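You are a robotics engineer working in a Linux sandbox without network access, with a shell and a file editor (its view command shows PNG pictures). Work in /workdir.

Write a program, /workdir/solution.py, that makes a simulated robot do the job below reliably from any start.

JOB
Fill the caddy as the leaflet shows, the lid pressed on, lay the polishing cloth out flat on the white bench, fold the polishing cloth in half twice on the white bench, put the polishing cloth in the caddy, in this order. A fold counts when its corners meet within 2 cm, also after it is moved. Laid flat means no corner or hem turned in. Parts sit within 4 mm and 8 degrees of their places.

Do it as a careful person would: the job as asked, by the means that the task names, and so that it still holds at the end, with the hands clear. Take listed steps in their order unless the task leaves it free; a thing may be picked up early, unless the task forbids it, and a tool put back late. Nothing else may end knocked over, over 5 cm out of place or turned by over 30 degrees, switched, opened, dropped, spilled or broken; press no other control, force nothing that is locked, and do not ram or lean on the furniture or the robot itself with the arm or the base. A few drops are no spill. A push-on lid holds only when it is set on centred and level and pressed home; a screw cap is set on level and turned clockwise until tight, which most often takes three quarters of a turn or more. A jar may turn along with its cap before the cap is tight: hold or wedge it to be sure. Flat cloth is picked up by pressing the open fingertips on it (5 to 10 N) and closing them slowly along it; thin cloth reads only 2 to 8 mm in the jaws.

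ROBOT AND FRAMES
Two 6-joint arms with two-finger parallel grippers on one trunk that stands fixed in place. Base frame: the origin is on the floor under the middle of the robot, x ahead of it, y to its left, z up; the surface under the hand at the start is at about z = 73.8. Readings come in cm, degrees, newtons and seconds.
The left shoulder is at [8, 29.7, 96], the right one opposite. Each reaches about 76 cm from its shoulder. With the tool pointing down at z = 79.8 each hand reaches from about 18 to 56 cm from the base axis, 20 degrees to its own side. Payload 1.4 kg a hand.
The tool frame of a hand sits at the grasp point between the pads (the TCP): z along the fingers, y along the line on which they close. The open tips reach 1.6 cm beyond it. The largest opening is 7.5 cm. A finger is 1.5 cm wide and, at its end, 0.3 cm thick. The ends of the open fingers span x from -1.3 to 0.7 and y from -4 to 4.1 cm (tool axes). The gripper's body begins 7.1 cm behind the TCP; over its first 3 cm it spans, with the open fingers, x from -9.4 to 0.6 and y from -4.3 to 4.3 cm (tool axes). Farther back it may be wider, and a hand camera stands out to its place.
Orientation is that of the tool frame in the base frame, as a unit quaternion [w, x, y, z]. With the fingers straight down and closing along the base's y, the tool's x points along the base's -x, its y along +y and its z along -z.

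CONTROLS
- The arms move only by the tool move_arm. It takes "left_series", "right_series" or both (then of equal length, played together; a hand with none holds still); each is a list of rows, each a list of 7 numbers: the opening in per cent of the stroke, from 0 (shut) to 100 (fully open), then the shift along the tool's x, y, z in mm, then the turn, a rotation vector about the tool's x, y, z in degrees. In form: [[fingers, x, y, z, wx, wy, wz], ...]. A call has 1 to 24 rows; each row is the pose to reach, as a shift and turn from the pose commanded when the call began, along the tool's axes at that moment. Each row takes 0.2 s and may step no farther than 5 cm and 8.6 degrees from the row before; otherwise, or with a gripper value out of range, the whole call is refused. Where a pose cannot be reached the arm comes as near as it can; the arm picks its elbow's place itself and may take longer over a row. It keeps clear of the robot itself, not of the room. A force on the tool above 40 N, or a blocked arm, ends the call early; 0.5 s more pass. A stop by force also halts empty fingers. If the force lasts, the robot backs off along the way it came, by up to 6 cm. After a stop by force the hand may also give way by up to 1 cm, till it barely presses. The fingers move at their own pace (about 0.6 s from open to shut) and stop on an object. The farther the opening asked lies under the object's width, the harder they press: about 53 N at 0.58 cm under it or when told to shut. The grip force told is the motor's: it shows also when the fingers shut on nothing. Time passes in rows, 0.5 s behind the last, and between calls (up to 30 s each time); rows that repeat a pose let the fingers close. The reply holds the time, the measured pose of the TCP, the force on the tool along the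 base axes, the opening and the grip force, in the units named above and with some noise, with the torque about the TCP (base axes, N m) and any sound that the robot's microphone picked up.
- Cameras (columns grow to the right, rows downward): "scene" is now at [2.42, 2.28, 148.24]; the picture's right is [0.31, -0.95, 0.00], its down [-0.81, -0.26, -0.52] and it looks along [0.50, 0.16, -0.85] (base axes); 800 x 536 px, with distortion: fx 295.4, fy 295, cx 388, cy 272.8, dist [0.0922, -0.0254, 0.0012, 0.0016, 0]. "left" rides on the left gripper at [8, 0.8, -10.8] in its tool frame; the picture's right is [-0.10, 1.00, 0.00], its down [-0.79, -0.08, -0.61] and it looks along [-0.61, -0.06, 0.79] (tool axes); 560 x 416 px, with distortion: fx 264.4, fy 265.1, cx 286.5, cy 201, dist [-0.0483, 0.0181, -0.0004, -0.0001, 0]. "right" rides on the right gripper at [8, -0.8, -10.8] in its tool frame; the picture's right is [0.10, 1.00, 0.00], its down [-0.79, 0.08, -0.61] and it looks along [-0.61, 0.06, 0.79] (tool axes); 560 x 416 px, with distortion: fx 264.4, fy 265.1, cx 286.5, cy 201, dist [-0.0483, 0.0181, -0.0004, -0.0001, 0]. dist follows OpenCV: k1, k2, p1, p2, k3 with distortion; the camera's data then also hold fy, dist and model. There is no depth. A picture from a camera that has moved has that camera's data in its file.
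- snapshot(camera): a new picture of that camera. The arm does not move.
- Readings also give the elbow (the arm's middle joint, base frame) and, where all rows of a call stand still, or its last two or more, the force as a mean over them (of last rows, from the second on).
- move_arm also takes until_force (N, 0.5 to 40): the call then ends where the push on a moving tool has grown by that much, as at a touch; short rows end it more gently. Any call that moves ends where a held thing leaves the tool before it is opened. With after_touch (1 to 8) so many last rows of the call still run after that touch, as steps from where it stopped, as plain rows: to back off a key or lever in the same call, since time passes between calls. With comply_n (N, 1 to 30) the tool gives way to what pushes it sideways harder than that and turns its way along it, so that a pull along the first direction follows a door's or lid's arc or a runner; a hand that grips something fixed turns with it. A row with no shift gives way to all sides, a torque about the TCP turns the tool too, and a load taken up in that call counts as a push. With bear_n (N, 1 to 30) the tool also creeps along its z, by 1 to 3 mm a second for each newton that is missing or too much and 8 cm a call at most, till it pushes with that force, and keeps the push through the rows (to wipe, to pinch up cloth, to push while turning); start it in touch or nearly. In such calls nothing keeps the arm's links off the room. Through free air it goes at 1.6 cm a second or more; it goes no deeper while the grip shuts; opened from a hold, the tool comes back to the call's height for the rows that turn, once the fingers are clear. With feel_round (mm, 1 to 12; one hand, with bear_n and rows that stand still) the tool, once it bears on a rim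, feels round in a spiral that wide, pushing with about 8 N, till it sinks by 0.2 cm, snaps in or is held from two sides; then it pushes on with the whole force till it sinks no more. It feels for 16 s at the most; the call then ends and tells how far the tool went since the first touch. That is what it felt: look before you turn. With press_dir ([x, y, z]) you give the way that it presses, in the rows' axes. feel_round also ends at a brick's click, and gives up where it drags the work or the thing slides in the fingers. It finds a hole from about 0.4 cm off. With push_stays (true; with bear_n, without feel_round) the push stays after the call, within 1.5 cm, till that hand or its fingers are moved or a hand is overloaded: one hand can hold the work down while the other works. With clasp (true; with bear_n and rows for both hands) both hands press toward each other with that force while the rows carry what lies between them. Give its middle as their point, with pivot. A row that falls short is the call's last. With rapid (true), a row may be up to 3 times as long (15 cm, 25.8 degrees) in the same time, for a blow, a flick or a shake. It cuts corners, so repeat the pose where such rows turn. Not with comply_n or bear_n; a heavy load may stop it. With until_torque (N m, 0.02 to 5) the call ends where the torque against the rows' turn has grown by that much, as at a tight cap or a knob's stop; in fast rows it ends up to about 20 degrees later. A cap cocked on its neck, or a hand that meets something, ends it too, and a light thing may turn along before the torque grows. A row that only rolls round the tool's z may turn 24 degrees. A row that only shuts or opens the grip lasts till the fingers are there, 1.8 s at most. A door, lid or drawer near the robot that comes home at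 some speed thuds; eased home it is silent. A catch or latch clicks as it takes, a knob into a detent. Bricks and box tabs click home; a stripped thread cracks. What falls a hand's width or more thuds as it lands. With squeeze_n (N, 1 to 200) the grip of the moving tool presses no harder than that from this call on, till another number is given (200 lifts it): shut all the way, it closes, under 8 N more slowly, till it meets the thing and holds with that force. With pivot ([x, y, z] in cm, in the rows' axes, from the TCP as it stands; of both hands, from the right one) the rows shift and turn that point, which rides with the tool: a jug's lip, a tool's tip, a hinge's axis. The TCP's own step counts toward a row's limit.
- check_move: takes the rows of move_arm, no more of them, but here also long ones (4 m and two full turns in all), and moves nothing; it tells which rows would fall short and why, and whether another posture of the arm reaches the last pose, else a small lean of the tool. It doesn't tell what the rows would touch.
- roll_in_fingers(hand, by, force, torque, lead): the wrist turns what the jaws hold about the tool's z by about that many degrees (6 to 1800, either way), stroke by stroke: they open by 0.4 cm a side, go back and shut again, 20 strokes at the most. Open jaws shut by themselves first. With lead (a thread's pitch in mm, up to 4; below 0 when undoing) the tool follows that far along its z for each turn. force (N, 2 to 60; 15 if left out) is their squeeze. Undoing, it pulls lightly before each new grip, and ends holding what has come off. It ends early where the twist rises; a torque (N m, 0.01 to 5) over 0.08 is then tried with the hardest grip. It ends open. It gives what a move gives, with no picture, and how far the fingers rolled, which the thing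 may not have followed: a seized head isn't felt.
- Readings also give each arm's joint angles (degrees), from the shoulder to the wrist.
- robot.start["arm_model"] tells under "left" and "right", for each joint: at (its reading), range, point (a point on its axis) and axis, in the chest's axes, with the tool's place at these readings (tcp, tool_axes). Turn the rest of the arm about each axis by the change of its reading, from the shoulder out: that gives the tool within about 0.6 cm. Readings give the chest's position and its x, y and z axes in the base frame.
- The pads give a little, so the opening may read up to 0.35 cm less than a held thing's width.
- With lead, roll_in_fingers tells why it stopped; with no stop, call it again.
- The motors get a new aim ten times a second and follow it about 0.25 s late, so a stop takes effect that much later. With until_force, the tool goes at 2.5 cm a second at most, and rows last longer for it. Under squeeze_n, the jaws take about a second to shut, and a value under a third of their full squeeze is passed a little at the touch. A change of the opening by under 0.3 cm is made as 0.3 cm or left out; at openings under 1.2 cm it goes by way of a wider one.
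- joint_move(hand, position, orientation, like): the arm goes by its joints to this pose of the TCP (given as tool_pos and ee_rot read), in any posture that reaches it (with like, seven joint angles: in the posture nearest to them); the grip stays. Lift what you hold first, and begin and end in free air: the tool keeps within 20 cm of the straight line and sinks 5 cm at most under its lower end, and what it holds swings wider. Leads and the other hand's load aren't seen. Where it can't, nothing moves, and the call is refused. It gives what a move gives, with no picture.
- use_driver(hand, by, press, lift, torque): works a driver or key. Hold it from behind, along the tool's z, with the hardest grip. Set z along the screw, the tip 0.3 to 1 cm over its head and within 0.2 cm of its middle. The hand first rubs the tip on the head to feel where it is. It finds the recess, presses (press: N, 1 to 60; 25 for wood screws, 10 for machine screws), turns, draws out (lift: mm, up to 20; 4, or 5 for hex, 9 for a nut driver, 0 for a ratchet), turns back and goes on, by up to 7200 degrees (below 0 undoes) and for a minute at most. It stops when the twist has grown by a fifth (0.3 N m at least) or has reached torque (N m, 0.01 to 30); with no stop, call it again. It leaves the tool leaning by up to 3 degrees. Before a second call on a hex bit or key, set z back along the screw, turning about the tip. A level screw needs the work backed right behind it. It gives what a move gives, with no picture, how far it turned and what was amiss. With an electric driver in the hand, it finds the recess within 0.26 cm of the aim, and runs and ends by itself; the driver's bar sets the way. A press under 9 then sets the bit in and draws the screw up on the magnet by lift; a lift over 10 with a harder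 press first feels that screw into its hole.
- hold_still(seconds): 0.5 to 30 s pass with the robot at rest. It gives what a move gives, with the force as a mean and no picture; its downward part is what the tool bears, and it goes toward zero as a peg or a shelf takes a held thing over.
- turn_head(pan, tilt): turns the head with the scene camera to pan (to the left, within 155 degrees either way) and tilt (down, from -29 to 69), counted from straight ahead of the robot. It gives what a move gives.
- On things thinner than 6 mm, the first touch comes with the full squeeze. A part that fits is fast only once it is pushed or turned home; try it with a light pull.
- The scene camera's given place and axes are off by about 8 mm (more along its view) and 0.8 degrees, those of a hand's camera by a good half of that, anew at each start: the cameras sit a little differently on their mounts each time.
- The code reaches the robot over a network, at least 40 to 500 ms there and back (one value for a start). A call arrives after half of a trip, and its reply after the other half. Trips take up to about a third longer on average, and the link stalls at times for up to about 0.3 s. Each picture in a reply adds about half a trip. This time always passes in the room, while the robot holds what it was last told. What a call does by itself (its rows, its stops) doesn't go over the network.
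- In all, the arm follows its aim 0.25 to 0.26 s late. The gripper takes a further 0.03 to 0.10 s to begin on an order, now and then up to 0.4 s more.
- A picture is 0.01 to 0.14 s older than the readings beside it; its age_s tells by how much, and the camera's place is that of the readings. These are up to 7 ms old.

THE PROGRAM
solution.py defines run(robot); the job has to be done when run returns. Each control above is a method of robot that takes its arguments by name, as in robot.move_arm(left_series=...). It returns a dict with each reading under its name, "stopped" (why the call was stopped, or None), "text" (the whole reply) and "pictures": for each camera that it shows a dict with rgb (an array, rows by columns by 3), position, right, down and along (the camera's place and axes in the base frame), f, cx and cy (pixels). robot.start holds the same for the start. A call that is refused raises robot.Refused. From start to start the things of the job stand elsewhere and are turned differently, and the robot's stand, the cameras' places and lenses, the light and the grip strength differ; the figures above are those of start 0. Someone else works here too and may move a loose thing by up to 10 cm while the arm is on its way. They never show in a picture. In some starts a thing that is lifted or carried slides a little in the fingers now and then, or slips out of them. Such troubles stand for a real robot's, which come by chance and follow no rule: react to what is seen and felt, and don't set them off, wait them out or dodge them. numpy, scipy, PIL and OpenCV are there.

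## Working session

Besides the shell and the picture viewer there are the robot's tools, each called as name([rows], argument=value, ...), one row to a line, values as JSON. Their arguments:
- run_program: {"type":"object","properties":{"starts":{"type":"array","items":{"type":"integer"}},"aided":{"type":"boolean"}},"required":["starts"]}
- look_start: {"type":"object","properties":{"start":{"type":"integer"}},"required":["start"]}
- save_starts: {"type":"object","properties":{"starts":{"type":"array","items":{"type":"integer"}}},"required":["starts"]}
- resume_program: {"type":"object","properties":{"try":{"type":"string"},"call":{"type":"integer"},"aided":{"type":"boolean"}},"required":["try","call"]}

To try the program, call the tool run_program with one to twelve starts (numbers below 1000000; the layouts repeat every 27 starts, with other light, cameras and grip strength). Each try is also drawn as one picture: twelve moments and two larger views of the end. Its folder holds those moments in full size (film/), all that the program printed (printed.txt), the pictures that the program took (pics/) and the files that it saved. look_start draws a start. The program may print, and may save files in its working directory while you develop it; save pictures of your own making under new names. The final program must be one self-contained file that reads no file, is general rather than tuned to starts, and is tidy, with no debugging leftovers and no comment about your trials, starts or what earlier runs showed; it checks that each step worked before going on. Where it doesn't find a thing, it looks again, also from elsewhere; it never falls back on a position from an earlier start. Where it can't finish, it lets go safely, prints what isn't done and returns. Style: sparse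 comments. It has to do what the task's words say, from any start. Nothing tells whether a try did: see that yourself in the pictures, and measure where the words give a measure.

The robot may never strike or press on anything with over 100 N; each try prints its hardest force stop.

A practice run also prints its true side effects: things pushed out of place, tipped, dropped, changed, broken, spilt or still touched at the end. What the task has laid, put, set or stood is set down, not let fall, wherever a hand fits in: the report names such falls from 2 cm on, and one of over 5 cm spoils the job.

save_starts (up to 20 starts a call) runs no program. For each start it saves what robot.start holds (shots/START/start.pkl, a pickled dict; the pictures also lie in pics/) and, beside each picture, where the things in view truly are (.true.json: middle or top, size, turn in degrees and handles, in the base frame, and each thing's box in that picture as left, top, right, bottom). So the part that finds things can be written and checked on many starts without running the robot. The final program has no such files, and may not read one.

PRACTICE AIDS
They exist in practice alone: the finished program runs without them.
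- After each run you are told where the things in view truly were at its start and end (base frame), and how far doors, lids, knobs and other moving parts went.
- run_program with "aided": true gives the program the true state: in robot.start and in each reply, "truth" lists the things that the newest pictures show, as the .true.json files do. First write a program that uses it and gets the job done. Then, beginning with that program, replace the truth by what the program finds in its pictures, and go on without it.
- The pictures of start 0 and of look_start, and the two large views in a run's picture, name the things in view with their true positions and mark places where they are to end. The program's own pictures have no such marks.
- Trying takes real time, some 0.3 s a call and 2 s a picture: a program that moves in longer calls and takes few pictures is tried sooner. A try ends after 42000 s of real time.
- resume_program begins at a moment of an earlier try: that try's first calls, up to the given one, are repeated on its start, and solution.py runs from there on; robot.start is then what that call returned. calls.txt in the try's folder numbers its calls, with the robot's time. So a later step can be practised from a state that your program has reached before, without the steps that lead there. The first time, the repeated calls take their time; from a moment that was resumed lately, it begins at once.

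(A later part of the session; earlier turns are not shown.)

```bash
cd /workdir && ls && ls dev && wc -l dev/*.py solution.py | tail -60
```

```text
dev
pics
runs
shots
solution.py
start0
v
arm0.py
body.py
build.py
c1.py
c2.py
c3.py
c4.py
c5.py
c6.py
cal1.py
cal2.py
cal3.py
cal3b.py
cal4.py
cal5.py
cdbg.py
cloth.py
cloth_046.txt
cloth_flip.txt
cloth_hang.txt
debug.py
e1.py
e2.py
e3.py
e4.py
e5.py
e6.py
ed.py
find.py
ft.py
gs.py
h1.py
h2.py
h3.py
hands.py
hands_old.txt
hz.py
job.py
k0.py
kin.py
lg
lib.py
mkstate.py
opt.py
outline.py
p1.py
parts.py
pz.py
rig.py
sh.py
shapes.py
state.py
t1.py
t10.py
t11.py
t12.py
t13.py
t14.py
t15.py
t16.py
t2.py
t3.py
t4.py
t5.py
t6.py
t7.py
t8.py
t9.py
truth.py
util.py
view.py
world.py
x0.py
x1.py
x2.py
x3.py
x4.py
x5.py
x6.py
zo.py
    68 dev/debug.py
    25 dev/e1.py
    39 dev/e2.py
     8 dev/e3.py
    74 dev/e4.py
    39 dev/e5.py
    83 dev/e6.py
     4 dev/ed.py
   175 dev/find.py
    14 dev/ft.py
    11 dev/gs.py
    21 dev/h1.py
    20 dev/h2.py
    13 dev/h3.py
   181 dev/hands.py
    14 dev/hz.py
    26 dev/job.py
    20 dev/k0.py
   161 dev/kin.py
    35 dev/lib.py
    19 dev/mkstate.py
     2 dev/opt.py
   162 dev/outline.py
    13 dev/p1.py
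   466 dev/parts.py
    14 dev/pz.py
   252 dev/rig.py
    16 dev/sh.py
   256 dev/shapes.py
    12 dev/state.py
    48 dev/t1.py
    33 dev/t10.py
    23 dev/t11.py
    20 dev/t12.py
    22 dev/t13.py
    14 dev/t14.py
    19 dev/t15.py
    18 dev/t16.py
    28 dev/t2.py
    21 dev/t3.py
    27 dev/t4.py
    16 dev/t5.py
    28 dev/t6.py
    11 dev/t7.py
    25 dev/t8.py
    17 dev/t9.py
     7 dev/truth.py
    15 dev/util.py
    64 dev/view.py
   182 dev/world.py
   145 dev/x0.py
    20 dev/x1.py
    17 dev/x2.py
    22 dev/x3.py
    21 dev/x4.py
    23 dev/x5.py
    18 dev/x6.py
     9 dev/zo.py
  2730 solution.py
  6952 total
```

```bash
cd /workdir && cat dev/hands.py dev/e6.py
```

```text
# ---------------------------------------------------------------- pinching and carrying cloth

PINCH_TILTS = (0, 12, -12, 24, 35, -24, 46, -35)
LEAST_GAP = 0.07
BANK = 50


def lowest_tip(R):
    """From the TCP to where the shut fingers would touch the bench."""
    tips = FINGER_OUTLINE[2:5] * [1, 0, 1] @ R.T
    weight = np.exp((tips[:, 2].min() - tips[:, 2]) / 0.25)
    return np.r_[(weight @ tips / weight.sum())[:2], tips[:, 2].min()]


def stance_at(point, azimuth, tilt=0.0, bank=0.0):
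    return np.r_[point, azimuth, tilt, bank]


def moved(stance, shift):
    return np.r_[stance[:3] + shift, stance[3:]]


def gone_along(stance, corner, found):
    """The stance, gone along with a corner to where that was found."""
    offset = stance[:3] - corner.point
    return moved(stance, (found.at(offset @ corner.along, offset @ corner.inward) - stance[:3]) * LEVEL)


def drawn_back(stance):
    """From where the hand's camera has the spot in view."""
    return moved(stance, (UP - toward(stance[3]) * np.tan(np.radians(max(stance[4], 0)))) * 5.5)


def withdrawn(stance, outward):
    return moved(stance, outward * 3.8 + UP * 2.0) * [1, 1, 1, 1, 1, 0.7]


class Pincher(Packer):
    """Works with stances: the fingertips' place, then the tool's azimuth, tilt and bank."""

    def reach(self, hand, stance):
        """Joint readings for a stance, and how far the fingers have to lean outward to get there."""
        ahead = heading(stance[:3] - arm_root(hand))
        axes = rot_z(np.clip(stance[3] - ahead, -118, 118)) @ rot_x(stance[5]) @ tool_axes(0, stance[4])

        def leaning(lean):
            R = rot_z(ahead) @ rot_y(-lean) @ axes
            T = pose(R, stance[:3] - lowest_tip(R))
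            q = self.solve(hand, T, False)
            slack = np.minimum(q - JOINT_MIN - [0, 0, 12, 0, 0, 0], JOINT_MAX - q)[1:5].min()
            return q, 0.0 if slack > 2.5 else 0.01 + norm((self.world.tool(hand, q) - T)[:3, 3])

        misses = {}
        for lean in range(0, 100, 8):
            q, misses[lean] = leaning(lean)
            if not misses[lean]:
                for less in (4, 2, 1) if lean else ():
                    nearer, miss = leaning(lean - less)
                    q, lean = (q, lean) if miss else (nearer, lean - less)
                return q, lean
        lean = min(misses, key=misses.get)
        return leaning(lean)[0], lean if misses[lean] < 0.1 else np.inf

    def tips(self, hand):
        tool = self.tool(hand)
        return tool[:3, 3] + lowest_tip(tool[:3, :3])

    def strain(self, hand, way, pinching):
        """How awkward it is for one arm to pass through these stances, and its joint readings on the way."""
        qs, cost = [], 0.0
        for stance in [*way, withdrawn(way[-1], -np.sign(way[-1, 5]) * left_of(toward(way[-1, 3])))]:
            q, lean = self.reach(hand, stance)
            low = stance[2] < self.world.level + 2.5
            twisted = max(abs(stance[3] - heading(stance[:3] - arm_root(hand))), abs(q[5]) + 2, 100) - 100
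            if np.isinf(lean) or (low and twisted > 17) or (pinching and not qs and lean > 3):
                return np.inf, None
            qs.append(q)
            cost += (lean / (35 if low else 200)) ** 2 + (twisted / (25 if low else 60)) ** 2
        room = self.room(hand, qs, 1.5 if way[-1, 5] else 4.0, skip=[OTHER[hand], "cloth"]).min()
        return cost + 6 * max(0, 1 - room) if room > 0.2 else np.inf, qs

    def choose(self, ways, leeway, pinching=True, flip=0.0):
        """Turns each hand within the leeway, and tilts it, so that its way can be gone. Gives (cost, ways)."""
        found = {}
        for hand, way in ways.items():
            way, found[hand] = np.array(way), []
            roll = way[0, 3] - heading(way[0, :3] - arm_root(hand))
            trials = [(2 * (off / leeway) ** 2 + ((tilt - way[0, 4]) / 45) ** 2 + flip * turn / 180 + 8 * (1 - bank / BANK) ** 1.5,
                       off, turn, tilt, bank)
                      for off in np.linspace(-leeway, leeway, 9 if leeway > 30 else 5) for turn in (0, 180)[:1 + pinching]
                      for tilt in PINCH_TILTS for bank in (BANK, 40, 30, 15)[:4 if way[-1, 5] else 1]]
            for cost, off, turn, tilt, bank in sorted(trials):
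                azimuths = way[:, 3] + (wrap(roll + off + turn) - roll if pinching else off)
                trial = np.c_[way[:, :3], azimuths, [tilt] * len(way), np.clip(way[:, 5], -bank, bank) * (-1 if turn else 1)]
                strain, qs = self.strain(hand, trial, pinching)
                if strain < np.inf:
                    found[hand].append((cost + strain, {hand: trial}, [arm_balls(hand, q) for q in qs]))
                if len(found[hand]) >= 16 * len(ways):
                    break
            if not found[hand]:
                return np.inf, None
        if len(ways) == 1:
            return min(found[hand], key=lambda option: option[0])[:2]
        best = (np.inf, None)
        for a, b in sorted(itertools.product(*found.values()), key=lambda pair: pair[0][0] + pair[1][0]):
            if a[0] + b[0] < best[0]:
                between = min(map(apart, a[2], b[2]))
                cost = a[0] + b[0] + 0.3 * max(0, 8 - between) ** 2
                if between > 5.6 and cost < best[0]:
                    best = (cost, {**a[1], **b[1]})
        return best

    def carry(self, ways, step=2.0, free=False):
        """Takes the hands together through their stances."""
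        rows = {hand: [] for hand in ways}
        for goals in zip(*ways.values()):
            changes = np.array([goal - self.stance[hand] for hand, goal in zip(ways, goals)])
            count = int(max(norm(changes[:, :3]).max() / step, np.abs(changes[:, 3:]).max() / 6)) + 1
            for hand, goal in zip(ways, goals):
                between = np.linspace(self.stance[hand], goal, count + 1)[1:]
                rows[hand] += [(self.reach(hand, stance)[0], self.grip[hand]) for stance in between]
                self.stance[hand] = goal
        for _ in range(3):
            why = self.follow(rows, free)
            if not why or "left the tool" not in why:
                break
            done = np.argmin(sum(norm(np.array([q for q, _ in rows[hand]]) - self.q[hand]) for hand in ways))
            rows = {hand: series[done:] for hand, series in rows.items()}
        return why

    def hover(self, hand, stance, opening):
        self.stance[hand] = drawn_back(stance)
        if self.travel(hand, self.reach(hand, self.stance[hand])[0], opening):
            raise Slip(f"the {hand} hand didn't get to the cloth")

    def touch(self, hand, stance, force):
        """Sets the fingertips down and presses on."""
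        self.carry({hand: [moved(stance, UP * 3), moved(stance, UP * 1.4)]}, 1.2, free=True)
        dbg("touch", self, hand, self.tips(hand) - self.stance[hand][:3])
        if norm((self.tips(hand) - stance[:3]) * LEVEL) > 0.2:
            self.carry({hand: [moved(stance, UP * 1.1)]}, free=True)
        self.carry({hand: [stance]}, 0.5)
        for _ in range(3):
            q = self.reach(hand, stance)[0]
            self.play({hand: [(self.pushing(hand, q, -UP * force), self.grip[hand])] * 2})
            sunk = stance[2] - self.tips(hand)[2]
            if sunk < 0.2:
                break
            stance = moved(stance, -UP * sunk)
        dbg("touch", self, hand, self.tips(hand) - self.stance[hand][:3])

    def pinch(self, hand, stance, inward, grip):
        """Closes the jaws part way on the bench, so that the cloth's edge rides up the outer finger, and shuts them in the air."""
        self.touch(hand, stance, grip.force)
        self.play({hand: [(self.order[hand], gap) for gap in np.linspace(self.grip[hand], grip.half, 6)[1:]]}, squeeze_n=7)
        dbg("half", self, hand)
        self.carry({hand: [moved(stance, (UP + inward * 0.75) * grip.lift)]}, 1.0)
        self.jaws(hand, 0.0)
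        self.carry({hand: [moved(stance, UP * 2 + inward * 1.5)]}, 1.0)
        dbg("pinch", self, hand, self.gap(hand), stance[3:])

    def pat(self, hand, way):
        self.carry({hand: way[:1]}, 1.2, free=True)
        self.carry({hand: way[1:]}, 0.7)
        self.play({hand: [(self.pushing(hand, self.reach(hand, way[-1])[0], -UP * 3), self.grip[hand])] * 2})
        dbg("touch", self, hand, self.tips(hand) - self.stance[hand][:3])
        self.carry({hand: [moved(way[-1], UP * 3), moved(way[-1], UP * 8)]})

    def has_cloth(self, hand):
        return self.grip[hand] == 0 and self.gap(hand) > LEAST_GAP

    def let_go(self, hands, outward):
        """Opens the jaws wide and draws them off the cloth's edge."""
        self.play({hand: [(self.order[hand], 4.0)] * 2 for hand in hands})
        ends = {hand: withdrawn(self.stance[hand], outward) for hand in hands}
        self.carry({hand: [end, np.r_[moved(end, UP * 5 - outward * 2)[:5], 0]] for hand, end in ends.items()}, 1.0)

    def make_way(self, hand, way):
        self.park([OTHER[hand]], passing=[self.reach(hand, stance)[0] for stance in way])


MAXN = 60
_dice = np.random.default_rng(int(__import__('time').time() * 1e6) % 2 ** 31)
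class Lab(Folder):
    fancy = False
    def pinch(self, hand, stance, inward, grip):
        if not self.fancy: return super().pinch(hand, stance, inward, grip)
        roll, shove = _dice.choice([0, 0, -20, 20]), _dice.uniform(0, 1.3)
        self.touch(hand, stance, grip.force)
        self.play({hand: [(self.order[hand], gap) for gap in np.linspace(self.grip[hand], grip.half, 6)[1:]]}, squeeze_n=7)
        half = self.gap(hand)
        self.carry({hand: [moved(stance, (UP + inward * shove) * grip.lift) + np.r_[[0] * 5, roll * np.sign(stance[5])]]}, 1.0)
        self.jaws(hand, 0.0)
        self.carry({hand: [moved(stance, UP * 2 + inward * 1.5)]}, 1.0)
        say('PINCH', hand, self.nth, *map(float, (grip.aside, grip.bite, grip.bank, grip.force, grip.half, grip.lift, roll, shove, stance[4], half, self.gap(hand))))
    def grab(self, hand, stance, corner, aside):
        U = _dice.uniform
        self.hover(hand, stance, 4)
        for self.nth in range(4):
            bite = U(1.5, 3.6)
            g = SINGLE._replace(aside=aside, bite=bite, bank=U(2, 9), force=U(3, 8), half=max(0.6, bite * U(0.3, 0.85)), lift=U(0.3, 1.5)) if self.nth < 2 else SINGLE._replace(aside=aside, half=1.2, lift=0.5)
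            self.jaws(hand, g.bite + MARGIN)
            c = self.close_look(hand, stance[:3]).corner(corner)
            if c is None: raise Slip('lost')
            s = np.r_[self.hem_stance(c, g)[:3], stance[3:5], g.bank * np.sign(stance[5])]
            self.fancy = True; self.pinch(hand, s, corner.inward, g); self.fancy = False
            if self.has_cloth(hand) and self.gap(hand) < (0.165 if self.nth == 0 and U() < 0.5 else 0.55):
                return [self.sync(h) for h in HANDS]
            self.carry({hand: [moved(s, UP * 0.8)]}, 1.0); self.jaws(hand, 4); self.carry({hand: [drawn_back(s)]}); self.sync(hand)
        raise Slip('no grip')
    def peek(self, mates, tag):
        out = {}
        for h, m in mates.items():
            if tag or not out: v = self.look(h)
            if tag: cv2.imwrite('p%03d.jpg' % _D.calls, v.rgb[:, :, ::-1])
            out[h] = (_corners(self) + getattr(_D, 'bias', {}).get(h, 0) - m.point) @ np.array([m.along, m.inward, UP]).T
        return out
    def trial(self, outline, side):
        U = _dice.uniform
        g = SINGLE._replace(aside=U(1.3, 3.2), low=U(1.5, 4.2), short=8); bank = _dice.choice([0.3, 1, 1]); wide = _dice.choice([2.5, 5]); moving = int(U() < 0.4)
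        def ending(corner, azimuth):
            return self.onto(corner, g, azimuth, [(x, z - (g.low - 1.9) * (x > 5), b * bank) for x, z, b in ((15, 6, 0), (12, 6, 0), (8.5, 5.7, 0), (5.1, 4, 0.6), (1.8, 1.2, 1), (0, 0, 1))])
        holds = [dict(zip(HANDS, sorted(ends, key=lambda end: -end.point @ self.site[:3, 1]))) for ends in (outline.hems() if side is None else [outline.hem(side)])]
        cost, ways, corners = min(((*self.hem_ways(hold, outline.points.mean(0)), hold) for hold in holds), key=lambda plan: plan[0])
        if np.isinf(cost): raise Blocked('bad')
        for hand in HANDS: self.grab(hand, ways[hand][0], corners[hand], g.aside)
        self.carry({hand: way[1:3] for hand, way in ways.items()}); self.stretch()
        if not all(map(self.has_cloth, HANDS)): raise Slip("the cloth has slipped")
        ways, mates = self.plan_trail([inward_turn(corners)], range(-9, 12, 3), (10, self.span() / 2 + g.aside - 0.4), g, ending)
        self.settle(ways); self.carry({hand: way[1:-3] for hand, way in ways.items()}, 1.5, free=True)
        for h in HANDS:
            o = self.close_look(h, mates[h].point); dbg('corner', self, o, mates[h], o.corner(mates[h]))
        P = _corners(self); held = {h: np.argmin(norm(P - self.tips(h))) for h in HANDS}; low = {h: np.argmin(norm(P - mates[h].point) + 99 * np.isin(range(4), list(held.values()))) for h in HANDS}
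        self.carry({hand: way[-3:] for hand, way in ways.items()}, 1.2, free=True); self.carry({hand: way[-1:] for hand, way in ways.items()}, free=True)
        at = {h: Corner(self.grounded(self.tips(h)), m.along, m.inward) for h, m in mates.items()}; gaps = {h: self.gap(h) for h in HANDS}
        A = self.peek(at, 1); out = -mates['left'].inward; call = _D.calls
        if moving: self.grip.update(dict.fromkeys(HANDS, wide))
        else: self.play({hand: [(self.order[hand], wide)] * 2 for hand in HANDS})
        ends = {hand: withdrawn(self.stance[hand], out) for hand in HANDS}
        self.carry({hand: [end, np.r_[moved(end, UP * 5 - out * 2)[:5], 0]] for hand, end in ends.items()}, 1.0)
        B = self.peek(at, 1)
        for h in HANDS:
            self.grip[h] = 0.5; way = self.stroke(Corner(at[h].at(-g.aside, -1.2, 0.15), at[h].along, at[h].inward), *self.stance[h][3:5])
            self.carry({h: [moved(way[0], UP * 5)]}); self.pat(h, np.array(way))
        C = self.peek(at, 1)
        for h in HANDS: say('REL', h, call, *map(float, (gaps[h], g.aside, g.low, abs(ways[h][-1, 5]), wide, moving, *A[h][held[h]], *B[h][held[h]], *C[h][held[h]], *A[h][low[h]], *C[h][low[h]])))
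        return out
    def pack_cloth(self):
        side, done, smoothed = None, 0, False
        while done < globals().get('TRIALS', 16):
            o = self.see_cloth(); dbg('cloth', self, o, []); _D.notes.clear(); self.site = self.find_site(); f = o.flaw([])
            try:
                if side is None and f > 2.5 or side is None and smoothed and f > 1.2:
                    smoothed = False; self.spread(o, lambda: _dice.normal(0, 0.06))
                elif side is None and not smoothed:
                    smoothed = True
                    for c, _ in o.hems(): self.smooth(c)
                else:
                    s, side, smoothed = side, None, False; side = self.trial(o, s); done += 1
            except Slip as slip:
                dbg('slip', self, slip); self.put_down()
Folder = Lab
```

```bash
cd /workdir && cat dev/cloth.py dev/job.py
```

```text
# ---------------------------------------------------------------- laying out and folding

HANG = {1: 46.0, 2: 37.0}
Grip = namedtuple("Grip", "aside bite bank force half lift thick short low")
TIP = Grip(aside=1.0, bite=2.9, bank=0, force=5, half=1.1, lift=0.6, thick=9, short=1.5, low=1.4)
SINGLE = Grip(aside=3.0, bite=2.9, bank=4, force=5, half=1.6, lift=0.8, thick=0.55, short=1.5, low=1.9)
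DOUBLE = Grip(aside=6.0, bite=3.3, bank=6, force=7, half=1.8, lift=0.9, thick=0.7, short=1.6, low=2.2)
FOURFOLD = Grip(aside=5.5, bite=3.9, bank=8, force=8, half=1.9, lift=1.0, thick=1.0, short=1.8, low=2.0)
MARGIN = 1.1
ARC = ((16, 8, 0), (10.5, 7.7, 0), (5.5, 5, 0.6), (1.8, 1.7, 1), (0, 0, 1))
OVER_RIM = ((24, 20, 0), (22, 15, 0), (12, 10.5, 0.3)) + ARC[2:]


def inward_turn(corners):
    """On which side of two held corners the cloth lay, seen from behind the hands: ahead (0) or behind (180)."""
    return 0 if left_of(corners["left"].along) @ corners["left"].inward > 0 else 180


class Folder(Pincher):
    def __init__(self, robot):
        super().__init__(robot)
        self.stance, self.released, self.sides, self.stale = {}, [], [], 0

    # Seeing

    def see_cloth(self):
        """The cloth's outline on the bench, from the head."""
        zone = self.bench @ pose(p=[-12, 0, 0.1])
        self.park(watch=plane_grid(zone @ pose(p=[0, 16, 0]), (22, 30), 4).reshape(-1, 3))
        pan, tilt = self.state["head pan, tilt"]
        for turn in (0, 15, -15):
            if turn:
                self.read(self.robot.turn_head(pan=pan + turn, tilt=tilt))
            view = self.look()
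            for name in ("caddy", "stand"):
                if name not in self.world.on or self.observe(view, name, 0.6) < 0.35:
                    self.track(view, name)
            bare = ~view.hull(apply(inv(view.T) @ self.world.place("caddy"), SHAPES["caddy"].corners), 2)
            outline = Outline(view, zone, (27, 49), bare)
            if outline.area > 30:
                self.heap = heap_points(view, self.bench, bare)
                return outline
        raise Trouble("the cloth wasn't found")

    def close_look(self, hand, point):
        view = self.look(hand)
        for name in ("caddy", "stand"):
            if name in self.world.on and self.in_sight(view, name) > 0.7:
                self.observe(view, name, 0.65)
        outline = Outline(view, pose(self.bench[:3, :3], self.grounded(point) + UP * 0.15), (20, 20), ~self.cover(view, "bench"))
        dbg("close", self, view, outline)
        return outline

    def grounded(self, point):
        return np.r_[point[:2], self.world.level]

    def crowding(self, points):
        """How badly cloth at these points would lie."""
        inside = apply(inv(self.bench), points)[:, 0].min() + BENCH_HALF[0]
        return (max(0, 4.5 - self.distance(points + UP, ["cloth"]).min()) / 1.5) ** 2 + max(0, 2.5 - inside) ** 2

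    def find_site(self):
        """Where to lay the cloth so that each hand reaches two corners; x is the way from the robot."""
        def cost(T):
            total = self.crowding(apply(T, square)) + (heading(T[:3, 0]) / 70) ** 2
            for hand in HANDS:
                corners = apply(T, np.array([[-1, SIDE[hand], 0], [1, SIDE[hand], 0]]) * 13.5)
                far = norm((corners - arm_root(hand)) * LEVEL)
                wall = BENCH_HALF[1] - apply(inv(self.bench), corners)[:, 1]
                total += (np.maximum([(far - 50) / 9, (far - 66) / 1.5, (28 - far) / 4, (16 - wall) / 5], 0) ** 2).sum()
            return total

        square = plane_grid(pose(), [CLOTH_SIDE / 2] * 2, CLOTH_SIDE / 10).reshape(-1, 3)
        spots = plane_grid(pose(p=[-13, 19, 0]), (6, 12), 1.5).reshape(-1, 3)
        return min((self.bench @ pose(rot_z(turn), spot) for spot in spots for turn in range(-30, 111, 10)), key=cost)

    # Laying out

    def take(self, hand, stance, find, inward, grip):
        """Pinches the cloth where a close look shows it to be. Gives the stance used."""
        self.hover(hand, stance, grip.bite + MARGIN)
        deeper = 0.0
        for _ in range(3):
            found = find(self.close_look(hand, stance[:3]))
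            if found is None:
                raise Slip("the cloth wasn't where it had been seen")
            self.pinch(hand, moved(found, inward * deeper), inward, grip)
            if not self.has_cloth(hand):
                grip = grip._replace(force=grip.force + 2, half=0.7 * grip.half, lift=0.5 * grip.lift)
                deeper += 0.6
            elif self.gap(hand) < grip.thick:
                for either in HANDS:
                    self.sync(either)
                return found
            self.carry({hand: [moved(found, UP * 0.8)]}, 1.0)
            self.jaws(hand, grip.bite + MARGIN)
            self.carry({hand: [drawn_back(found)]})
            self.sync(hand)
        raise Slip("the cloth wasn't gripped")

    def take_tip(self, hand, stance, tip):
        def find(outline):
            point = outline.tip(tip.point, tip.inward)
            if point is not None:
                return moved(stance, (point - tip.point) * LEVEL)
            return stance if outline.share(stance[:3] + BALL)[1] > 0.3 else None

        stance = np.r_[stance[:5], SINGLE.bank * left_of(toward(stance[3])) @ tip.inward]
        self.take(hand, stance, find, tip.inward, TIP)

    def take_hem(self, hand, stance, corner, grip=SINGLE):
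        def find(outline):
            found = outline.corner(corner)
            dbg("corner", self, outline, corner, found)
            return found and gone_along(stance, corner, found)

        return self.take(hand, stance, find, corner.inward, grip)

    def tip_stances(self, tips):
        """For pinching tips of the cloth. Two hands close across the line between them."""
        between, stances = np.mean([tip.point for tip in tips.values()], 0), {}
        for hand, tip in tips.items():
            along = unit(between - tip.point) if len(tips) == 2 else tip.inward
            bite = tip.inward * 0.8 + along * 0.9 if tip.square > 0.3 and len(tips) == 2 else tip.inward * 1.7
            stances[hand] = stance_at(self.grounded(tip.point + bite), heading(along))
        return stances

    def hem_stance(self, corner, grip=SINGLE):
        """For pinching across a hem; banked, so that the outer finger gets under it."""
        point = self.grounded(corner.at(grip.aside, (grip.bite - MARGIN) / 2))
        return stance_at(point, heading(corner.along), bank=grip.bank * left_of(corner.along) @ corner.inward)

    def lift_ways(self, starts, middle):
        """Ways from these stances up to over the site, and down again there."""
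        between = np.mean([start[:3] for start in starts.values()], 0)
        turn = wrap(heading(self.site[:3, 1]) - heading(starts["left"][:3] - between)) if len(starts) == 2 else 0.0
        stages = ((between, 0, 0), (0.5 * (between + middle), 20, 0.3),
                  (self.site[:3, 3], HANG[len(starts)], 1), (self.site[:3, 3], 1, 1))
        return {hand: [stance_at(self.grounded(at) + UP * height + rot_z(share * turn) @ (start[:3] - between), start[3] + share * turn)
                       for at, height, share in stages] for hand, start in starts.items()}

    def hem_ways(self, corners, middle):
        return self.choose(self.lift_ways({hand: self.hem_stance(corners[hand]) for hand in HANDS}, middle), 24, flip=0.5)

    def best_hold(self, outline, luck):
        """What to lift the cloth by: best of all two free corners with a straight hem between them, else tips."""
        tips = [tip for tip in outline.vertices() if apply(inv(self.bench), tip.point + tip.inward * 1.9)[0] > 0.5 - BENCH_HALF[0]]
        worth, middle = {}, outline.points.mean(0)
        for tip in tips:
            before = [square for point, square in self.released if norm((point - tip.point) * LEVEL) < 7]
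            tip.square = max([tip.square] + [0.6 * square for square in before])
            worth[tip] = min(tip.square, 0.6) - (0.3 + 0.4 * self.stale) * bool(before) + luck()
        holds = [(worth[tip] - 0.6, {hand: tip}) for tip in tips for hand in HANDS]
        for a, b in itertools.permutations(tips, 2):
            span, bulge = norm(a.point - b.point) / CLOTH_SIDE, outline.bulge(a, b)
            hem = min(span, 1) * (0.5 + min(max(a.square, b.square), 0.6)) / (1 + (bulge / 1.5) ** 2)
            if span > 0.4:
                holds.append((worth[a] + worth[b] + (hem if span < 1.07 else -1.0), {"left": a, "right": b}))
            if 0.9 < span < 1.07 and bulge < 1.5 and min(a.square, b.square) > 0.14 and outline.area > 0.7 * CLOTH_SIDE ** 2:
                holds.append((holds[-1][0] + 0.5, {"left": a.corner(b), "right": b.corner(a)}))
        best = (-np.inf, None, None)
        for value, hold in sorted(holds, key=lambda entry: -entry[0]):
            if value > best[0]:
                if isinstance(hold.get("left"), Corner):
                    cost, ways = self.hem_ways(hold, middle)
                else:
                    cost, ways = self.choose(self.lift_ways(self.tip_stances(hold), middle), 80, flip=0.5)
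                dbg("hold", self, value, cost, hold)
                if value - 0.25 * cost > best[0]:
                    best = (value - 0.25 * cost, hold, ways)
        if best[1] is None:
            raise Trouble("no hand reaches the cloth")
        return best[1:]

    def span(self):
        return norm(self.stance["left"][:3] - self.stance["right"][:3])

    def stretch(self):
        """Moves the hands apart till the cloth holds them back."""
        def spans():
            return self.span(), norm(self.tips("left") - self.tips("right"))

        def widen(by):
            self.carry({hand: [moved(self.stance[hand], self.site[:3, 1] * SIDE[hand] * by / 2)] for hand in HANDS})

        asked, got = spans()
        while asked - got < 1.7 and got < 41 and all(map(self.has_cloth, HANDS)):
            widen(1.6)
            asked, got = spans()
        dbg("stretch", self, asked, got)
        widen(got + 0.7 - asked)

    def plan_trail(self, turns, runs, half, grip, ending):
        """The best way to lower the hanging cloth while drawing it along, so that it trails out flat.

        Gives the ways, which go on as the ending says, and the corner that will lie behind each hand."""
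        hands = [hand for hand in HANDS if self.has_cloth(hand)]
        across, trials = self.site[:3, 1], []
        drop = HANG[len(hands)] - 10
        for turn, aside, run, drag in itertools.product(turns, (0, 3, -3, 6, -6), runs, (12, 8, 4)):
            way = rot_z(turn) @ self.site[:3, 0]
            middle = self.site[:3, 3] + way * run + across * aside
            strip = plane_grid(pose(rot_z(heading(way)), middle), half, 1)
            cost = self.crowding(strip.reshape(-1, 3)) + max(0, 2 - self.distance(strip[0] - way * drag + UP, ["cloth"]).min())
            cost += (aside / 4) ** 2 + (3 * run / np.ptp(runs)) ** 2 - 2 * abs(way @ across) - drag / 2
            trials.append((cost, way, middle - way * half[0], drag))
        best = (np.inf,)
        for cost, way, hem, drag in sorted(trials, key=lambda trial: trial[0]):
            if cost + 3 < best[0]:
                ways, corners = {}, {}
                for hand in hands:
                    out = across * SIDE[hand] * (len(hands) - 1)
                    corners[hand] = Corner(hem + out * half[1], -out, way)
                    azimuth, tilt = self.stance[hand][3:5]
                    azimuth += wrap(heading(way) + 90 - azimuth, 180)
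                    ways[hand] = [stance_at(corners[hand].at(grip.aside, x, drop + z), azimuth, tilt) for x, z in ((-drag, 2), (4, -2.7))]
                    ways[hand] += ending(corners[hand], azimuth)
                strain, ways = self.choose(ways, 24 if grip.bank else 80, pinching=False)
                best = min(best, (cost + strain, ways, corners), key=lambda plan: plan[0])
        if np.isinf(best[0]):
            raise Slip("there is no way to lay the cloth")
        dbg("lay", self, *best[:2])
        return best[1:]

    def settle(self, ways):
        """Goes to the start of the ways and lets the hanging cloth swing out."""
        self.carry({hand: way[:1] for hand, way in ways.items()}, 1.2, free=True)
        self.read(self.robot.hold_still(seconds=2.5))

    def onto(self, corner, grip, azimuth, course):
        """The way on which a held hem comes down onto a corner, with the fingers pointing ever more toward the cloth."""
        bank = BANK * np.sign(left_of(toward(azimuth)) @ corner.inward * grip.bank)
        return [stance_at(corner.at(grip.aside, grip.short + back, grip.low + z), azimuth, bank=bank * share) for back, z, share in course]

    def lay(self, hands, turns, grip):
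        def ending(corner, azimuth):
            return self.onto(Corner(corner.at(0, length), corner.along, -corner.inward), grip, azimuth, ((6, 3.5, 0.7), (0, 0, 1)))

        length = HANG[len(hands)] - 7
        width = self.span() + 2 * grip.aside if len(hands) == 2 else 12.0
        ways, corners = self.plan_trail(turns, range(-6, 9, 3), (length / 2, width / 2), grip, ending)
        self.settle(ways)
        self.carry({hand: way[1:] for hand, way in ways.items()})
        self.let_go(hands, corners[hands[0]].inward)
        return {hand: way[-1, :3] for hand, way in ways.items()}

    def spread(self, outline, luck):
        """Lifts the cloth by one or two tips and lays it down again, more open than before."""
        hold, ways = self.best_hold(outline, luck)
        by_hem = isinstance(hold.get("left"), Corner)
        squares = {hand: 0.6 if by_hem else tip.square for hand, tip in hold.items()}
        self.released = [(tip.point, 0.0) for tip in hold.values()]
        for hand in sorted(hold, key=lambda hand: -squares[hand]):
            (self.take_hem if by_hem else self.take_tip)(hand, ways[hand][0], hold[hand])
        self.carry({hand: way[1:3] for hand, way in ways.items()})
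        if len(hold) == 2:
            self.stretch()
        hands = [hand for hand in hold if self.has_cloth(hand)]
        if not hands:
            raise Slip("the cloth has slipped")
        self.park([hand for hand in hold if hand not in hands])
        if len(hands) == 2 and by_hem:
            ends = self.lay(hands, [inward_turn(hold) + 180], SINGLE)
        else:
            ends = self.lay(hands, range(0, 360, 180 if len(hands) == 2 else 30), TIP)
        self.released = [(ends[hand], squares[hand]) for hand in hands]

    def stroke(self, corner, azimuth, tilt=0.0):
        return [stance_at(corner.at(x, x, z), azimuth, tilt) for x, z in ((3.5, 1.6), (0.9, 1.0), (0.9, 0))]

    def smooth(self, corner):
        """Strokes a corner that may stand up, and pats it down."""
        plans = [self.choose({hand: self.stroke(corner, heading(corner.point - arm_root(hand)))}, 80, pinching=False) for hand in HANDS]
        for hand, way in (min(plans, key=lambda plan: plan[0])[1] or {}).items():
            self.make_way(hand, way)
            self.hover(hand, way[0], 0.5)
            found = self.close_look(hand, corner.point).corner(corner)
            if found and norm((found.point - corner.point) * LEVEL) < 2.5:
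                way = np.array([gone_along(stance, corner, found) for stance in way])
            self.pat(hand, way)

    # Folding

    def take_layers(self, hand, way, corner, grip):
        """Lifts a hem of the folded cloth and sees that no layer stays behind."""
        self.make_way(hand, way)
        start = self.take_hem(hand, way[0], corner, grip)
        corner = Corner(corner.point + start[:3] - way[0, :3], corner.along, corner.inward)
        self.carry({hand: [way[1] + start - way[0]]}, 1.5, free=True)
        dbg("down", self, {hand: corner})
        stayed = self.close_look(hand, corner.point).share(np.array([corner.at(a, b) for a in range(9) for b in (0.5, 1.5, 2.5)]))
        dbg("stayed", self, stayed)
        if stayed[1] > 0.2 or not self.has_cloth(hand):
            self.carry({hand: [moved(start, UP * 1.5)]}, 1.5)
            self.let_go([hand], -corner.inward)
            raise Slip("a layer of the cloth stayed behind")

    def close_fold(self, ways, mates):
        """Lays the held hem on the corners that it is to meet, as the hands see them."""
        self.carry({hand: way[1:-3] for hand, way in ways.items()}, 1.5, free=True)
        for stage in (slice(-3, -2), slice(-2, None)):
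            for hand, way in ways.items():
                outline = self.close_look(hand, mates[hand].point)
                found = outline.corner(mates[hand])
                dbg("corner", self, outline, mates[hand], found)
                if found:
                    way[:], mates[hand] = [gone_along(stance, mates[hand], found) for stance in way], found
            if len(ways) == 2:
                between = ways["left"][:, :3] - ways["right"][:, :3]
                for hand in HANDS:
                    ways[hand][stage, :3] += SIDE[hand] * (unit(between) * self.span() - between)[stage] / 2
            self.carry({hand: way[stage] for hand, way in ways.items()}, 1.2, free=True)
        self.carry({hand: way[-1:] for hand, way in ways.items()}, free=True)
        dbg("down", self, mates)
        self.let_go(list(ways), -mates[hand].inward)
        dbg("down", self, None)

    def first_fold(self, outline):
        """Lifts the cloth by a hem, trails half of it out and comes back. Gives the side on which the hems meet."""
        def ending(corner, azimuth):
            return self.onto(corner, SINGLE, azimuth, ((19, 8, 0),) + ARC)

        holds = [dict(zip(HANDS, sorted(ends, key=lambda end: -end.point @ self.site[:3, 1]))) for ends in outline.hems()]
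        cost, ways, corners = min(((*self.hem_ways(hold, outline.points.mean(0)), hold) for hold in holds), key=lambda plan: plan[0])
        if np.isinf(cost):
            raise Blocked("the cloth lies badly for folding")
        dbg("lay", self, cost, ways)
        for hand in HANDS:
            self.take_hem(hand, ways[hand][0], corners[hand])
        self.carry({hand: way[1:3] for hand, way in ways.items()})
        self.stretch()
        if not all(map(self.has_cloth, HANDS)):
            raise Slip("the cloth has slipped")
        ways, mates = self.plan_trail([inward_turn(corners)], range(-9, 12, 3), (8, self.span() / 2 + SINGLE.aside - 0.4), SINGLE, ending)
        self.settle(ways)
        self.close_fold(ways, mates)
        return -mates["left"].inward

    def second_fold(self, outline, side):
        """Turns one end of the doubled cloth over onto the other. Gives the side on which they meet."""
        ends, best = [end.turned() for end in outline.hem(side)], (np.inf,)
        for hand, (corner, mate) in itertools.product(HANDS, (ends, ends[::-1])):
            start = self.hem_stance(corner, DOUBLE)
            way = [start, moved(start, corner.inward * 8 + UP * 8)] + self.onto(mate, DOUBLE, start[3], ARC)
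            cost, ways = self.choose({hand: way}, 16, flip=0.5)
            cost += (max(0, norm((mate.point - arm_root("right")) * LEVEL) - 50) / 8) ** 2
            best = min(best, (cost, ways, hand, corner, mate), key=lambda plan: plan[0])
        if np.isinf(best[0]):
            raise Blocked("the cloth lies badly for folding")
        dbg("lay", self, *best[:2])
        _, ways, hand, corner, mate = best
        self.take_layers(hand, ways[hand], corner, DOUBLE)
        self.close_fold(ways, {hand: mate})
        return corner.inward

    def stow(self, outline, sides):
        """Carries the folded cloth by its loose hems and trails it over the rim into the tray."""
        def path(corner, sense):
            caddy, start = self.world.place("caddy"), self.hem_stance(corner, FOURFOLD)
            turn = wrap(heading(caddy[:3, 0] * sense) - heading(corner.inward))
            along, inward = np.array([corner.along, corner.inward]) @ rot_z(turn).T
            place = Corner(apply(caddy, TRAY_MIDDLE) - (along + inward) * CLOTH_SIDE / 4, along, inward)
            lift = [moved(start, corner.inward * ahead + UP * z) for ahead, z in ((0, 0), (6, 7), (8, 22))]
            return lift + self.onto(place, FOURFOLD, start[3] + turn, OVER_RIM)

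        best = (np.inf,)
        for hand, (side, other), sense in itertools.product(HANDS, (sides, sides[::-1]), (1, -1)):
            corner = max(outline.hem(side), key=lambda end: end.point @ other)
            cost, ways = self.choose({hand: path(corner, sense)}, 16, flip=0.5)
            best = min(best, (cost, ways, hand, corner, sense), key=lambda plan: plan[0])
        if np.isinf(best[0]):
            raise Blocked("the folded cloth can't be brought to the caddy")
        dbg("lay", self, *best[:2])
        _, ways, hand, corner, sense = best
        way = ways[hand]
        self.take_layers(hand, way, corner, FOURFOLD)
        self.carry({hand: way[2:4]}, 1.5, free=True)
        view = self.look(hand)
        if not self.see_seat(view, None) and not self.track(view, "caddy"):
            self.track(self.look(), "caddy")
        dbg("down", self, {hand: corner})
        way[:, :3] = np.array(path(corner, sense))[:, :3]
        self.carry({hand: way[3:]}, 1.2, free=True)
        dbg("down", self, None)
        self.let_go([hand], unit((way[-1] - way[-2])[:3] * LEVEL))
        dbg("down", self, None)

    def put_down(self):
        """After a mishap: lowers what the hands hold of the cloth onto the bench."""
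        hands = [hand for hand in HANDS if self.has_cloth(hand)]
        if hands:
            self.carry({hand: [np.r_[self.grounded(self.stance[hand]) + UP * 1.5, self.stance[hand][3:]]] for hand in hands})
            self.let_go(hands, np.zeros(3))

    def pack_cloth(self):
        """Takes the cloth on, step by step, from whatever state it is seen in."""
        sides, lays, area, astray, dice = self.sides, 0, 0.0, False, np.random.default_rng(0)
        for _ in range(40):
            outline = self.see_cloth()
            dbg("cloth", self, outline, sides)
            while sides and outline.flaw(sides) > 1:
                sides.pop()
            self.site = self.find_site()
            try:
                if astray or (not sides and outline.flaw(sides) > 1 + 0.03 * lays):
                    sides[:], lays, astray = [], lays + 1, False
                    self.stale, area = (self.stale + 1) * (abs(outline.area - area) < 40), outline.area
                    self.spread(outline, lambda: dice.normal(0, 0.03 + 0.06 * self.stale))
                elif len(sides) < 2:
                    sides.append(self.second_fold(outline, sides[0]) if sides else self.first_fold(outline))
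                else:
                    return self.stow(outline, sides)
            except Slip as slip:
                dbg("slip", self, slip)
                astray = isinstance(slip, Blocked)
                self.put_down()
        raise Trouble("the cloth isn't folded")


# ---------------------------------------------------------------- the job

def run(robot):
    rig = Folder(robot)
    undone = list(PARTS) + ["cloth"]
    try:
        rig.find_room()
        for hand in HANDS:
            rig.calibrate(hand)
        for name in PARTS:
            rig.fit(name)
            dbg("stage", rig, name)
            undone.remove(name)
        rig.pack_cloth()
        undone.remove("cloth")
    except (Trouble, robot.Refused) as trouble:
        print(f"Stopped, as {trouble}. Not packed: {', '.join(undone)}.")
        with contextlib.suppress(Trouble, robot.Refused):
            for hand in HANDS:
                rig.unload(hand)
            rig.put_down()
    if "bench" in rig.world.slot:
        rig.park()
    dbg("end", rig)
```

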